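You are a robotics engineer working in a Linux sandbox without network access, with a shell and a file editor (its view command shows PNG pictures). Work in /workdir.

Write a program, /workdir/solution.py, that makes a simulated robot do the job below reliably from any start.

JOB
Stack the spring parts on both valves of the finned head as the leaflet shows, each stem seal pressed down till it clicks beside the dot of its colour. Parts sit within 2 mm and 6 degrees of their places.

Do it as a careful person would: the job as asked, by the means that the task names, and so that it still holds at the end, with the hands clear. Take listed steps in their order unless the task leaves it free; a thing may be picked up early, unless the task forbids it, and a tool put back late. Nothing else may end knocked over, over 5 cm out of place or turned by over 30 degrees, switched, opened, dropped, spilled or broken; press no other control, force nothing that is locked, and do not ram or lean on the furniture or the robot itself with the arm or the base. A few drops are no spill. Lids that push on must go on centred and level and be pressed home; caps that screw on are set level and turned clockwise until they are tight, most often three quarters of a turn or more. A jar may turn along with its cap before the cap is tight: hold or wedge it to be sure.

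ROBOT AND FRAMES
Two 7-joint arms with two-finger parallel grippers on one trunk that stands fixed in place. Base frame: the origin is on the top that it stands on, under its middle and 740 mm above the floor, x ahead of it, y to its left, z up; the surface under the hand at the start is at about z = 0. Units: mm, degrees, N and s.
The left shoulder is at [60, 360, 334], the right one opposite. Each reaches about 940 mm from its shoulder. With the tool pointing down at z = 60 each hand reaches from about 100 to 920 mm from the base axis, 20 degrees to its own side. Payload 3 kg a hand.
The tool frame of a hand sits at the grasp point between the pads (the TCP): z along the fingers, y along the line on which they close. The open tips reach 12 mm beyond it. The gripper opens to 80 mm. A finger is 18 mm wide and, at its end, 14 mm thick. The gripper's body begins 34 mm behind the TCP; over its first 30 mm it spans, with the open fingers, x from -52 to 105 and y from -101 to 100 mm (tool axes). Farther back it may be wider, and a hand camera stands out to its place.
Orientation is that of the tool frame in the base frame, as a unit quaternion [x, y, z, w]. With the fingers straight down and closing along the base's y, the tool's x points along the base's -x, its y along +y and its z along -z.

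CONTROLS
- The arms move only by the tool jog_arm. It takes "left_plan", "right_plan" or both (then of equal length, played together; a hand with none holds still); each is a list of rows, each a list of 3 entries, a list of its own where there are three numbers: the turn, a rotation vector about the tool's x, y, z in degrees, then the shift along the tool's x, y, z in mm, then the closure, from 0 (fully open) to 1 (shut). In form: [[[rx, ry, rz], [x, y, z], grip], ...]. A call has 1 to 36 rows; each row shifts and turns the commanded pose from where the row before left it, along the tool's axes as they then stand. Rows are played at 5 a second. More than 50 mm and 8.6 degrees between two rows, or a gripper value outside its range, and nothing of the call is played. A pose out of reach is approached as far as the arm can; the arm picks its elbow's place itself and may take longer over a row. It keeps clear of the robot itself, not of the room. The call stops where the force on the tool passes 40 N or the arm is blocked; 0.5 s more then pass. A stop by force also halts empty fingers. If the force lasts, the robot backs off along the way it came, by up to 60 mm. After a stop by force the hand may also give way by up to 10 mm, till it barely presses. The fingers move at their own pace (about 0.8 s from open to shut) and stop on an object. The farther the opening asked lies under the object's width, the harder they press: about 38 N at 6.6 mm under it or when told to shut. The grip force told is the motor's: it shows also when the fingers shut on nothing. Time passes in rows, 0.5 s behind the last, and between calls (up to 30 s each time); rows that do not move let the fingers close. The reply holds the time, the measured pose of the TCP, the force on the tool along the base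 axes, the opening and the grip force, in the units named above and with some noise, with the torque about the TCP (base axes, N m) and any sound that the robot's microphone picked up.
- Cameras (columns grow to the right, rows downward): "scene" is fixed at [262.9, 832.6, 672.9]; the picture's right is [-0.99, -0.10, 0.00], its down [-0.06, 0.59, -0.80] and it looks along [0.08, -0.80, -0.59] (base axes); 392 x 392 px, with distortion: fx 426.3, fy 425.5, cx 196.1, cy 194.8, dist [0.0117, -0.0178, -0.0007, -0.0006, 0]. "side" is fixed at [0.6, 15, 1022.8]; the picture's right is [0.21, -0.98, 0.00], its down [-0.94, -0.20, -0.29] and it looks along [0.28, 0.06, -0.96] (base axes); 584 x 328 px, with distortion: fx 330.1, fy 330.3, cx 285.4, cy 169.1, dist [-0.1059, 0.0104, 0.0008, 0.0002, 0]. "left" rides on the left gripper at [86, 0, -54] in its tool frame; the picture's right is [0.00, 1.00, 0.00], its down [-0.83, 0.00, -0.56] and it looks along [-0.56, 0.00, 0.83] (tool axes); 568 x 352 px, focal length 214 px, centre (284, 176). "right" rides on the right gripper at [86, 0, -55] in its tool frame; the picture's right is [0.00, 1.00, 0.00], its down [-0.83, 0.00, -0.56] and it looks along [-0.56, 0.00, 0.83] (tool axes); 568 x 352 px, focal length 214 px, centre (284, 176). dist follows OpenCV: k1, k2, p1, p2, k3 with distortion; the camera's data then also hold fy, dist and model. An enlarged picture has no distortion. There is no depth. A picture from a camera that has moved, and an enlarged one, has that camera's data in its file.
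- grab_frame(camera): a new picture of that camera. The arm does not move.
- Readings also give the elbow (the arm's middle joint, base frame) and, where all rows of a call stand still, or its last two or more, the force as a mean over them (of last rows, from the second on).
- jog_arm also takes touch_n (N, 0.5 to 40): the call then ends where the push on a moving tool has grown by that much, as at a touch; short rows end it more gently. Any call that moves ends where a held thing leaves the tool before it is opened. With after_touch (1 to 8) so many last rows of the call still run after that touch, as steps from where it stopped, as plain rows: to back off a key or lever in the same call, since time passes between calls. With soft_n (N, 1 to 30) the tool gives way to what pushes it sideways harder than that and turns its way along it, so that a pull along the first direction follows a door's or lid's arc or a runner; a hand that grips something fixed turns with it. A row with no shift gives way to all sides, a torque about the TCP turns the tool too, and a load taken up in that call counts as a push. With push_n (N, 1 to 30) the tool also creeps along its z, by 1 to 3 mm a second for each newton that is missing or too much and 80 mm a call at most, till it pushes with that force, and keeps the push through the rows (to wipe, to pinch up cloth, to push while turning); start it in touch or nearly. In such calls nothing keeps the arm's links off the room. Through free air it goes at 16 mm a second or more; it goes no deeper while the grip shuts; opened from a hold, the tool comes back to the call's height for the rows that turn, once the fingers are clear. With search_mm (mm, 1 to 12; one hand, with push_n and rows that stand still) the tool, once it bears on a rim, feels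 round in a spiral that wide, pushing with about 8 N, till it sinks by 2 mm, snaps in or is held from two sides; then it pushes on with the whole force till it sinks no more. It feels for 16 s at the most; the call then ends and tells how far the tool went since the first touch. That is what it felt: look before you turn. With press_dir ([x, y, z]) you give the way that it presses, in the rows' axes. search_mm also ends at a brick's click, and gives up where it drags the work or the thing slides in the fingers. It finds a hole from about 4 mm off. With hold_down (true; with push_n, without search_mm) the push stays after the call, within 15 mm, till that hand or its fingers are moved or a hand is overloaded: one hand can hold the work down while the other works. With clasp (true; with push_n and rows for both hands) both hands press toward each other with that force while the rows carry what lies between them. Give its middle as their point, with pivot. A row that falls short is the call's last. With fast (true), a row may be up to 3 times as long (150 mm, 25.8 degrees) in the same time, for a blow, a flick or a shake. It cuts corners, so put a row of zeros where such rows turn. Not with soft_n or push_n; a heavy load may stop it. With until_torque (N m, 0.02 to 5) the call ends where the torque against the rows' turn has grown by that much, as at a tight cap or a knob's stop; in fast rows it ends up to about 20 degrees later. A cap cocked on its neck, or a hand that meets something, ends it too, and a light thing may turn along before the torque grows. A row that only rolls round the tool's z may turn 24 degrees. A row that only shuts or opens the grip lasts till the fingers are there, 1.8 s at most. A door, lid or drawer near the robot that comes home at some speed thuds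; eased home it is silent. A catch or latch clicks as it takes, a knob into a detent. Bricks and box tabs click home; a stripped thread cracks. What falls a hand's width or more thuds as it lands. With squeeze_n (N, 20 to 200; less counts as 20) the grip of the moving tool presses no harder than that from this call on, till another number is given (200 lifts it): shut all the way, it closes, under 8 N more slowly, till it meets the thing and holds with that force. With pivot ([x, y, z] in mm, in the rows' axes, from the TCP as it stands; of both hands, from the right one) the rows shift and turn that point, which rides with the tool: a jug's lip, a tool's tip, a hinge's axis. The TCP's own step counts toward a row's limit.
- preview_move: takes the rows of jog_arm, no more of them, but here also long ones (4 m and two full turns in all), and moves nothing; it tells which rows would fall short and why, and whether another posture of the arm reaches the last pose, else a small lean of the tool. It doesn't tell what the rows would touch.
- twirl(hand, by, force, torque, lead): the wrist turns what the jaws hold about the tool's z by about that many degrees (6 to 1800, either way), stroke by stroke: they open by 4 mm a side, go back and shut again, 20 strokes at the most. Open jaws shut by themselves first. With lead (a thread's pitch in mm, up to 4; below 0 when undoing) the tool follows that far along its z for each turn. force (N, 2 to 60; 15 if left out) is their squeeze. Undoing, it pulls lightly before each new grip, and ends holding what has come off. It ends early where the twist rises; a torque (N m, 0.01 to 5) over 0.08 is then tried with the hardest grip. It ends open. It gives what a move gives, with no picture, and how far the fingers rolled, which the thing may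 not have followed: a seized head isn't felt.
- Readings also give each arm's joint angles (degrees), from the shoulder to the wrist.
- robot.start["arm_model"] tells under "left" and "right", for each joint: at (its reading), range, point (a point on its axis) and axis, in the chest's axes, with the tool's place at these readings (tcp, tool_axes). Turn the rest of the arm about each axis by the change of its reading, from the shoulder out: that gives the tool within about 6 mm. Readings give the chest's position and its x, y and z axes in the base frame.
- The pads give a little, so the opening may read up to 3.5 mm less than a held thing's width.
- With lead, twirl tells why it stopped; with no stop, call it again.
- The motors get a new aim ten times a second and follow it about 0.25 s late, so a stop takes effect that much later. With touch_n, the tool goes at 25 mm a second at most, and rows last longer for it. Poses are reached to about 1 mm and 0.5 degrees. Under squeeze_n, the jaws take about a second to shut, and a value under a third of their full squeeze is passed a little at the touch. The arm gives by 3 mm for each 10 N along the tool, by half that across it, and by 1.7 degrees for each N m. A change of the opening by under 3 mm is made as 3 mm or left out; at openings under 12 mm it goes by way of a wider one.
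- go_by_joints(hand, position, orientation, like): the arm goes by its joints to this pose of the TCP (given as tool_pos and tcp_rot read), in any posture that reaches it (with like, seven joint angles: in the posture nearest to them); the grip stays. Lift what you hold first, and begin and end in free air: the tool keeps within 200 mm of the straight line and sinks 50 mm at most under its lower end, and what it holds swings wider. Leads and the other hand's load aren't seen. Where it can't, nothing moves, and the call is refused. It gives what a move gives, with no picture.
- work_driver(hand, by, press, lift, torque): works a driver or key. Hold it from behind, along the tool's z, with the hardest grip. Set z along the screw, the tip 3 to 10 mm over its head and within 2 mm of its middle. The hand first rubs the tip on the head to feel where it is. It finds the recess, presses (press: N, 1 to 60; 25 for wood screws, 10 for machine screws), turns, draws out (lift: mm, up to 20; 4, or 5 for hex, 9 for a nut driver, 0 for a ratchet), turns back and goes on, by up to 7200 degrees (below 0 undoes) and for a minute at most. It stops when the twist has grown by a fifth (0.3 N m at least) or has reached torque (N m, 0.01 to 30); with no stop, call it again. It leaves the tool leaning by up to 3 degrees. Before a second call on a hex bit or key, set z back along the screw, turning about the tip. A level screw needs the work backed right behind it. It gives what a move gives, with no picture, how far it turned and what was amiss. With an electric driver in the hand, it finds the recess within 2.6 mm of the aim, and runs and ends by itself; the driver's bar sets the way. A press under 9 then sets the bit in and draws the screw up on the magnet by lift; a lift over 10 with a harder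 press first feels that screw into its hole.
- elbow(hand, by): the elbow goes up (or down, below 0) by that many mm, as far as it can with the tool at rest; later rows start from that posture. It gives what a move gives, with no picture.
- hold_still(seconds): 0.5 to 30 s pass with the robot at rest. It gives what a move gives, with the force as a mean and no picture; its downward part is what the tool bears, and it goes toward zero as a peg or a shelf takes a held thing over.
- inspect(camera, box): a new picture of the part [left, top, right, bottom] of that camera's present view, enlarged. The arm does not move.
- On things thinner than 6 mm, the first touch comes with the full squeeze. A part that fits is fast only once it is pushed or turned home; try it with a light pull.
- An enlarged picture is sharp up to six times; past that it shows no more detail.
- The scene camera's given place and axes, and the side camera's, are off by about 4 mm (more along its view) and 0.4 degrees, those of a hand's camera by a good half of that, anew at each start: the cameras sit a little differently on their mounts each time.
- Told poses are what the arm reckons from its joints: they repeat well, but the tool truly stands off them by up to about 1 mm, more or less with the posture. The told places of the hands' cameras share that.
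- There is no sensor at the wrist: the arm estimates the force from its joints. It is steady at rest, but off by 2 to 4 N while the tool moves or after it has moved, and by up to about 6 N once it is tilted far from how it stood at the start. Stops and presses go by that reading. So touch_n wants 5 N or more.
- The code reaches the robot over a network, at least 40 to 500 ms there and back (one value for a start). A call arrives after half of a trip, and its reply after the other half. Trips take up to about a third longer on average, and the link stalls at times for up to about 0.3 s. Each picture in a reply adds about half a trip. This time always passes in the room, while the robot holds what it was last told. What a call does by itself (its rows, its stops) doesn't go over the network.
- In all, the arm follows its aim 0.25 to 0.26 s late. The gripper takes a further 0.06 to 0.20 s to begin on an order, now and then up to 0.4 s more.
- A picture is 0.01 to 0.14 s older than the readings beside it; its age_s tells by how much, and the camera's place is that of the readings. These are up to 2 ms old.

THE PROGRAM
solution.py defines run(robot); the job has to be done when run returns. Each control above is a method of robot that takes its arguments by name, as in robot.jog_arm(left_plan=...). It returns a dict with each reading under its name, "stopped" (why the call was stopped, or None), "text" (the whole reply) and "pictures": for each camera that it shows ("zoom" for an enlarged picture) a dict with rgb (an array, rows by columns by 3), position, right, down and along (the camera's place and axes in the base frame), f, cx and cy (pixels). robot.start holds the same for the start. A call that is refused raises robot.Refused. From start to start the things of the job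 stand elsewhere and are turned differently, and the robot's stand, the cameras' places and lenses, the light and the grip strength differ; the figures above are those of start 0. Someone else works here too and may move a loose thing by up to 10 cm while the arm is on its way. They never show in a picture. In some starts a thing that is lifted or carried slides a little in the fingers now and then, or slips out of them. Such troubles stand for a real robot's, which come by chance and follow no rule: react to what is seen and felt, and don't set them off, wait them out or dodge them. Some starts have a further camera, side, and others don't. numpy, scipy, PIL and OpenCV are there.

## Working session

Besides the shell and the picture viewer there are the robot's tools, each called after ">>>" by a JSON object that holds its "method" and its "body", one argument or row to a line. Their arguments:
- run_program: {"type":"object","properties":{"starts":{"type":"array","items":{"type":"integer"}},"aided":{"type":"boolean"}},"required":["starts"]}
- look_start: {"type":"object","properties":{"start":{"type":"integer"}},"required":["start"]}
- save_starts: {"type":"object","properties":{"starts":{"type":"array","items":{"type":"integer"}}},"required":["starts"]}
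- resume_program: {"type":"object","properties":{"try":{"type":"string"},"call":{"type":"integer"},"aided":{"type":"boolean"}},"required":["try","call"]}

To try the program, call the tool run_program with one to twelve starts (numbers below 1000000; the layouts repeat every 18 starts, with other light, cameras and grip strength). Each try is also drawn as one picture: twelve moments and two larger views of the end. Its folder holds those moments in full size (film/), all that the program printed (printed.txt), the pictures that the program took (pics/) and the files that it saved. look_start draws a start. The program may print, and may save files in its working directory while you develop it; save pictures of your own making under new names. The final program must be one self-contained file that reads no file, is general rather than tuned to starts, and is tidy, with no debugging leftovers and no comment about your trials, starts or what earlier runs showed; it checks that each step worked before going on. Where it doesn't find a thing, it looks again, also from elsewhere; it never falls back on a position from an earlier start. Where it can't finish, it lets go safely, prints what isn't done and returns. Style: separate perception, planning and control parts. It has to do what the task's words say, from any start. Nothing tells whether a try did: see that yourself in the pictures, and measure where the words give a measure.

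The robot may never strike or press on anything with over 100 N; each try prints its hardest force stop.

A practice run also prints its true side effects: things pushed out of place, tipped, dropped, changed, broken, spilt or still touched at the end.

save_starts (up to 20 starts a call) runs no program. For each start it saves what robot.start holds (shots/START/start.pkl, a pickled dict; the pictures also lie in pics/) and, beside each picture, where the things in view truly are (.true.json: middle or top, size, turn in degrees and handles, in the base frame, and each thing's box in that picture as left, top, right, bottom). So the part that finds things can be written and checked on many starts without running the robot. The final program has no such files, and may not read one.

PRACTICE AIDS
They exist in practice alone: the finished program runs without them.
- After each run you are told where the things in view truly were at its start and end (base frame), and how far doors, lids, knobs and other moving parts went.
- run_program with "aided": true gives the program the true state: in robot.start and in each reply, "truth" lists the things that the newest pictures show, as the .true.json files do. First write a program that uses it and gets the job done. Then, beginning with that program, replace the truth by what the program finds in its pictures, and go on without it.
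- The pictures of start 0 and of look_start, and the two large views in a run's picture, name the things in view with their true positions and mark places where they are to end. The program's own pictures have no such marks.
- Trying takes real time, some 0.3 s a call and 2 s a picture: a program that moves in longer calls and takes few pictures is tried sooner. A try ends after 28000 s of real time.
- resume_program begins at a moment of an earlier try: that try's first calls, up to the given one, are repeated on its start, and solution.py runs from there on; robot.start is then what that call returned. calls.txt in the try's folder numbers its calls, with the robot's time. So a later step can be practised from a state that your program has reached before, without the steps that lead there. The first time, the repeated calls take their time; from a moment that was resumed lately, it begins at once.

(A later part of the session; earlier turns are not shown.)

```bash
cd /workdir; cat runs/010_start2/res.txt
```

```text
[300.   0. 300.] 0 tool [-0.7 -0.2  0.1] [-0.2 -0.5  0.3] [-0.2 -0.5  0.3] cam [-0.1 -0.2  0.3] [ 0.  -0.4  0.4] [ 0.  -0.4  0.4] [-0.11 -0.11 -0.11] [-0.08 -0.07 -0.04] [-0.06 -0.02 -0.  ]
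[300.   0. 150.] 0 tool [-0.6 -0.2 -0.2] [-0.4 -0.2  0.1] [-0.4 -0.2  0.1] cam [-0.  -0.2 -0.1] [ 0.2 -0.   0.2] [ 0.1 -0.   0.2] [-0.11  0.11  0.  ] [-0.1   0.04  0.03] [-0.07  0.01  0.02]
[300.   0. 150.] 60 tool [ 1.   0.5 -0.1] [ 0.9  0.5 -0.1] [ 0.9  0.5 -0.1] cam [ 1.1  0.6 -0.4] [ 1.   0.5 -0.4] [ 1.   0.5 -0.4] [-0.06  0.1   0.51] [-0.09  0.16  0.42] [-0.09  0.15  0.34]
[300.   0. 150.] 120 tool [-0.2 -0.3 -0.1] [-0.2 -0.3  0. ] [-0.2 -0.3  0. ] cam [ 0.3 -0.3 -0.2] [ 0.3 -0.3 -0.2] [ 0.3 -0.3 -0.2] [ 0.1  -0.06  0.1 ] [ 0.03 -0.07 -0.05] [ 0.03 -0.08 -0.14]
[300.   0. 150.] 60 tool [-0.5 -0.1 -0.2] [-0.4 -0.1 -0.2] [-0.4 -0.1 -0.2] cam [ 0.1 -0.  -0.3] [-0.1 -0.  -0.2] [-0.1 -0.  -0.2] [ 0.02 -0.26 -0.16] [-0.03 -0.23  0.12] [-0.04 -0.22  0.21]
[260. 200. 150.] 60 tool [-0.6  0.  -0.3] [-0.3 -0.2  0. ] [-0.3 -0.2  0. ] cam [ 0.  -0.1  0.1] [ 0.  -0.3 -0. ] [ 0.  -0.3 -0. ] [-0.16  0.04 -0.1 ] [0.01 0.05 0.03] [0.08 0.05 0.03]
[260. 200. 100.] 0 tool [0.  0.3 0. ] [-0.5 -0.1  0. ] [-0.5 -0.1  0. ] cam [-0.3 -0.  -0.1] [-0.3 -0.1  0. ] [-0.3 -0.1  0. ] [0. 0. 0.] [-0.12 -0.03  0.25] [-0.13 -0.02  0.31]
[260.  200.5 100. ] 0 tool [ 0.4 -0.1 -0.1] [ 0.4 -0.1 -0.1] [ 0.4 -0.1 -0.1] cam [0.8 0.2 0.1] [0.9 0.1 0.2] [0.9 0.1 0.2] [-0.11  0.   -0.34] [-0.14 -0.02 -0.2 ] [-0.14 -0.02 -0.19]
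[260.5 200.5 100. ] 0 tool [ 0.  -0.1 -0.1] [-0.1 -0.1 -0.1] [-0.1 -0.1 -0.1] cam [ 0.3 -0.1  0.1] [ 0.3 -0.1  0.1] [ 0.3 -0.1  0.1] [0.   0.   0.23] [-0.13 -0.01  0.3 ] [-0.12 -0.01  0.3 ]
[260.5 200.5  95. ] 0 tool [-0.4 -0.1  0.5] [-0.3 -0.1  0.6] [-0.3 -0.1  0.6] cam [0.4 0.2 0.7] [0.4 0.1 0.7] [0.5 0.1 0.7] [-0.11  0.    0.34] [-0.13  0.    0.33] [-0.13  0.    0.32]
```

```bash
cd /workdir; ls; ls runs; cat lib0.py; cat geo.py; cat rl.py; cat mont.py
```

```text
cal8_left.npy
cal8_right.npy
geo.py
lib0.py
mont.py
pics
rl.py
runs
shots
solution.py
start0
t_ba.py
t_ba2.py
t_head.py
t_list.py
t_mont.py
t_n.py
t_o.py
v
002_start0
003_start0
004_start9
005_start9
006_start9
007_start1
008_start2
009_start0
009_start13
009_start15
009_start3
009_start6
009_start9
010_start2
import numpy as np, pickle
from scipy.spatial.transform import Rotation as Rot
def down(yaw):
    return Rot.from_euler('z',yaw,degrees=True)*Rot.from_quat([0,1,0,0])
class A:
    def __init__(s,robot):
        s.robot=robot; s.r=robot.start; s.grip={'left':0.,'right':0.}
    def pose(s,h):
        return np.array(s.r[h+'_tool_pos'],float),Rot.from_quat(s.r[h+'_tcp_rot'])
    def rows(s,h,p,R,step=45,rstep=8,p0=None,R0=None,grip=None):
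        if p0 is None: p0,R0=s.pose(h)
        p=np.array(p,float)
        rv=(R0.inv()*R).as_rotvec(degrees=True)
        n=int(max(1,np.ceil(np.linalg.norm(p-p0)/step),np.ceil(np.linalg.norm(rv)/rstep)))
        out=[];Rc=R0
        for i in range(n):
            out.append([list(rv/n),list(Rc.inv().apply((p-p0)/n)),s.grip[h] if grip is None else grip])
            Rc=Rc*Rot.from_rotvec(rv/n,degrees=True)
        return out
    def jog(s,h,rows,**k):
        s.r=s.robot.jog_arm(**{h+'_plan':rows},**k); return s.r
    def go(s,h,p,R,step=45,**k):
        s.jog(h,s.rows(h,p,R,step),**k)
        q,Q=s.pose(h)
        0 and print(h,'go',np.round(p,1),'err',np.round(q-p,1),np.round((Q*R.inv()).as_rotvec(degrees=True),2),s.r['stopped'],s.r[h+'_contact_force'],s.r[h+'_joint angles'])
        return s.r
def proj(pic,P):
    d=np.array(P,float)-pic['position']
    z=d@pic['along']
    return np.array([pic['cx']+pic['f']*(d@pic['right'])/z,pic['cy']+pic['f']*(d@pic['down'])/z])
def zoom(robot,h,pic,P,k=6):
    u,v=proj(pic,P); w,hh=568/k/2,352/k/2
    u=np.clip(u,w,568-w); v=np.clip(v,hh,352-hh)
    return robot.inspect(camera=h,box=[u-w,v-hh,u+w,v+hh])
class Kin:
    def __init__(s,start,h):
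        m=start['arm_model'][h]
        s.q0=np.array(m['at'],float); s.lim=np.array(m['range'],float)
        c=np.array(start['chest position'],float)
        s.pt=np.array(m['point'],float)+c; s.ax=np.array(m['axis'],float); s.ax/=np.linalg.norm(s.ax,axis=1)[:,None]
        s.tcp=np.array(m['tcp'],float)+c; s.R=Rot.from_matrix(np.array(m['tool_axes']).T).as_matrix()
    def fk(s,q):
        R=np.eye(3);t=np.zeros(3);P=[];Ax=[]
        for i in range(7):
            P.append(R@s.pt[i]+t);Ax.append(R@s.ax[i])
            Ri=Rot.from_rotvec(s.ax[i]*np.radians(q[i]-s.q0[i])).as_matrix()
            t=t+R@(s.pt[i]-Ri@s.pt[i]); R=R@Ri
        return R@s.tcp+t,R@s.R,np.array(P),np.array(Ax)
    def ik(s,p,R,q,fix=None,it=60):
        q=np.array(q,float)
        for _ in range(it):
            t,Q,P,Ax=s.fk(q)
            e=np.r_[(p-t)/300,Rot.from_matrix(R@Q.T).as_rotvec()]
            if np.linalg.norm(e)<1e-4: return q
            J=np.vstack([np.cross(Ax,t-P).T/300,Ax.T])
            if fix is not None: J[:,fix]=0
            dq=J.T@np.linalg.solve(J@J.T+1e-4*np.eye(6),e)
            dq*=min(1,0.3/np.abs(dq).max())
            q=np.clip(q+np.degrees(dq),s.lim[:,0],s.lim[:,1])
        return None
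def gobj(a,h,k,q):
    p,R,_,_=k.fk(q)
    a.r=a.robot.go_by_joints(hand=h,position=list(p),orientation=list(Rot.from_matrix(R).as_quat()),like=list(q))
    print(h,'gobj',np.round(q),np.round(p),a.r[h+'_joint angles'],a.r['stopped'],a.r['time'])
class Log:
    def __init__(s,robot):
        s.robot=robot; s.start=robot.start; s.Refused=robot.Refused; s.items=[]; s.tag=''
    def __getattr__(s,n):
        f=getattr(s.robot,n)
        def g(**k):
            r=f(**k)
            d={a:b for a,b in r.items() if a!='pictures'}
            d['pics']={c:{a:b for a,b in p.items() if a!='rgb'} for c,p in r['pictures'].items()}
            s.items.append((n,k,d,s.tag)); return r
        return g
    def save(s): pickle.dump(s.items,open('log.pkl','wb'))
def fine(a,h,p,R,n=2):
    for i in range(n): a.go(h,p,R)
def view(robot,a,h,tag,pts):
    robot.tag=tag
    pic=robot.grab_frame(camera=h)['pictures'][h]
    for P,k in pts: zoom(robot,h,pic,P,k)
def truth(robot,name,cam):
    r=robot.grab_frame(camera=cam)
    return [t for t in r['truth'] if t['name']==name]
import numpy as np, cv2
from scipy.spatial.transform import Rotation as Rot
from scipy.optimize import least_squares
from scipy.ndimage import map_coordinates
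def camR(p):
    M=np.array([p['right'],p['down'],p['along']]).T
    U,_,Vt=np.linalg.svd(M); return U@Vt
def cam(p,m):
    R=camR(p); return p['position']+R@m[:3], R@Rot.from_rotvec(m[3:6],degrees=True).as_matrix()
def project(p,m,P):
    t,R=cam(p,m); d=(P-t)@R
    return np.stack([p['cx']+p['f']*d[...,0]/d[...,2]-.5,p['cy']+p['f']*d[...,1]/d[...,2]-.5],-1)
def back(p,m,uv,z):
    t,R=cam(p,m); uv=np.array(uv,float)
    d=np.stack([(uv[...,0]+.5-p['cx'])/p['f'],(uv[...,1]+.5-p['cy'])/p['f'],np.ones(uv.shape[:-1])],-1)@R.T
    return t+d*((z-t[2])/d[...,2])[...,None]
def sample(img,uv):
    return cv2.remap(img,uv[...,0].astype(np.float32),uv[...,1].astype(np.float32),cv2.INTER_CUBIC,borderMode=cv2.BORDER_REPLICATE)
def edges(img,uv,n,rng,sign=0):
    s=np.arange(-rng-1,rng+1.01,.25)
    prof=sample(img,uv[:,None]+s[None,:,None]*n[:,None])
    g=(prof[:,8:]-prof[:,:-8])/2; s=s[4:-4]
    g=np.linalg.norm(g,axis=2) if g.ndim==3 else (g*sign if sign else np.abs(g))
    i=np.clip(g.argmax(1),1,len(s)-2); k=np.arange(len(i))
    a,b,c=g[k,i-1],g[k,i],g[k,i+1]
    off=s[i]+.25*np.clip(.5*(a-c)/np.minimum(a-2*b+c,-1e-6),-1,1)
    ok=(uv[:,0]>3)&(uv[:,0]<img.shape[1]-4)&(uv[:,1]>3)&(uv[:,1]<img.shape[0]-4)
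    return off,b*ok
def circ(c,r,n=48):
    a=np.arange(n)*2*np.pi/n
    return np.array(c)+r*np.stack([np.cos(a),np.sin(a),0*a],1)
def normals(uv):
    t=np.roll(uv,-1,0)-np.roll(uv,1,0); n=np.stack([t[:,1],-t[:,0]],1); n/=np.linalg.norm(n,axis=1)[:,None]
    return n*np.sign(((uv-uv.mean(0))*n).sum())
def Rz(a): return Rot.from_euler('z',a,degrees=True).as_matrix()
import pickle,glob,os,cv2,numpy as np,json
def load(run,start='*'):
    d=glob.glob(f'/workdir/runs/{int(run):03d}_start{start}')[0]
    items=pickle.load(open(d+'/log.pkl','rb'))
    files=[f for f in sorted(glob.glob(d+'/pics/*.png')) if not os.path.basename(f).startswith('000')]
    out=[];i=0;last=None
    for n,k,r,tag in items:
        if 'left_tool_pos' in r: last=r
        for c,p in r['pics'].items():
            p=dict(p); p['file']=files[i]; p['rgb']=cv2.imread(files[i])[:,:,::-1].copy(); p['tag']=tag; p['cam']=k.get('camera'); p['kind']=c; p['r']=last; i+=1
            out.append(p)
    assert i==len(files),(i,len(files))
    return items,out
import sys,cv2,numpy as np
def mont(files,out,cols=2,k=1.0,label=True):
    ims=[cv2.imread(f) if isinstance(f,str) else f for f in files]
    ims=[cv2.resize(i,None,fx=k,fy=k,interpolation=cv2.INTER_CUBIC if k>1 else cv2.INTER_AREA) for i in ims]
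    H=max(i.shape[0] for i in ims);W=max(i.shape[1] for i in ims)
    rows=(len(ims)+cols-1)//cols
    c=np.zeros((rows*H,cols*W,3),np.uint8)
    for n,i in enumerate(ims):
        r,q=divmod(n,cols); c[r*H:r*H+i.shape[0],q*W:q*W+i.shape[1]]=i
        if label and isinstance(files[n],str): cv2.putText(c,files[n].split('/')[-1][:-4],(q*W+3,r*H+14),0,0.5,(0,0,255),1)
    cv2.imwrite(out,c)
if __name__=='__main__':
    mont(sys.argv[4:],sys.argv[1],int(sys.argv[2]),float(sys.argv[3]))
```

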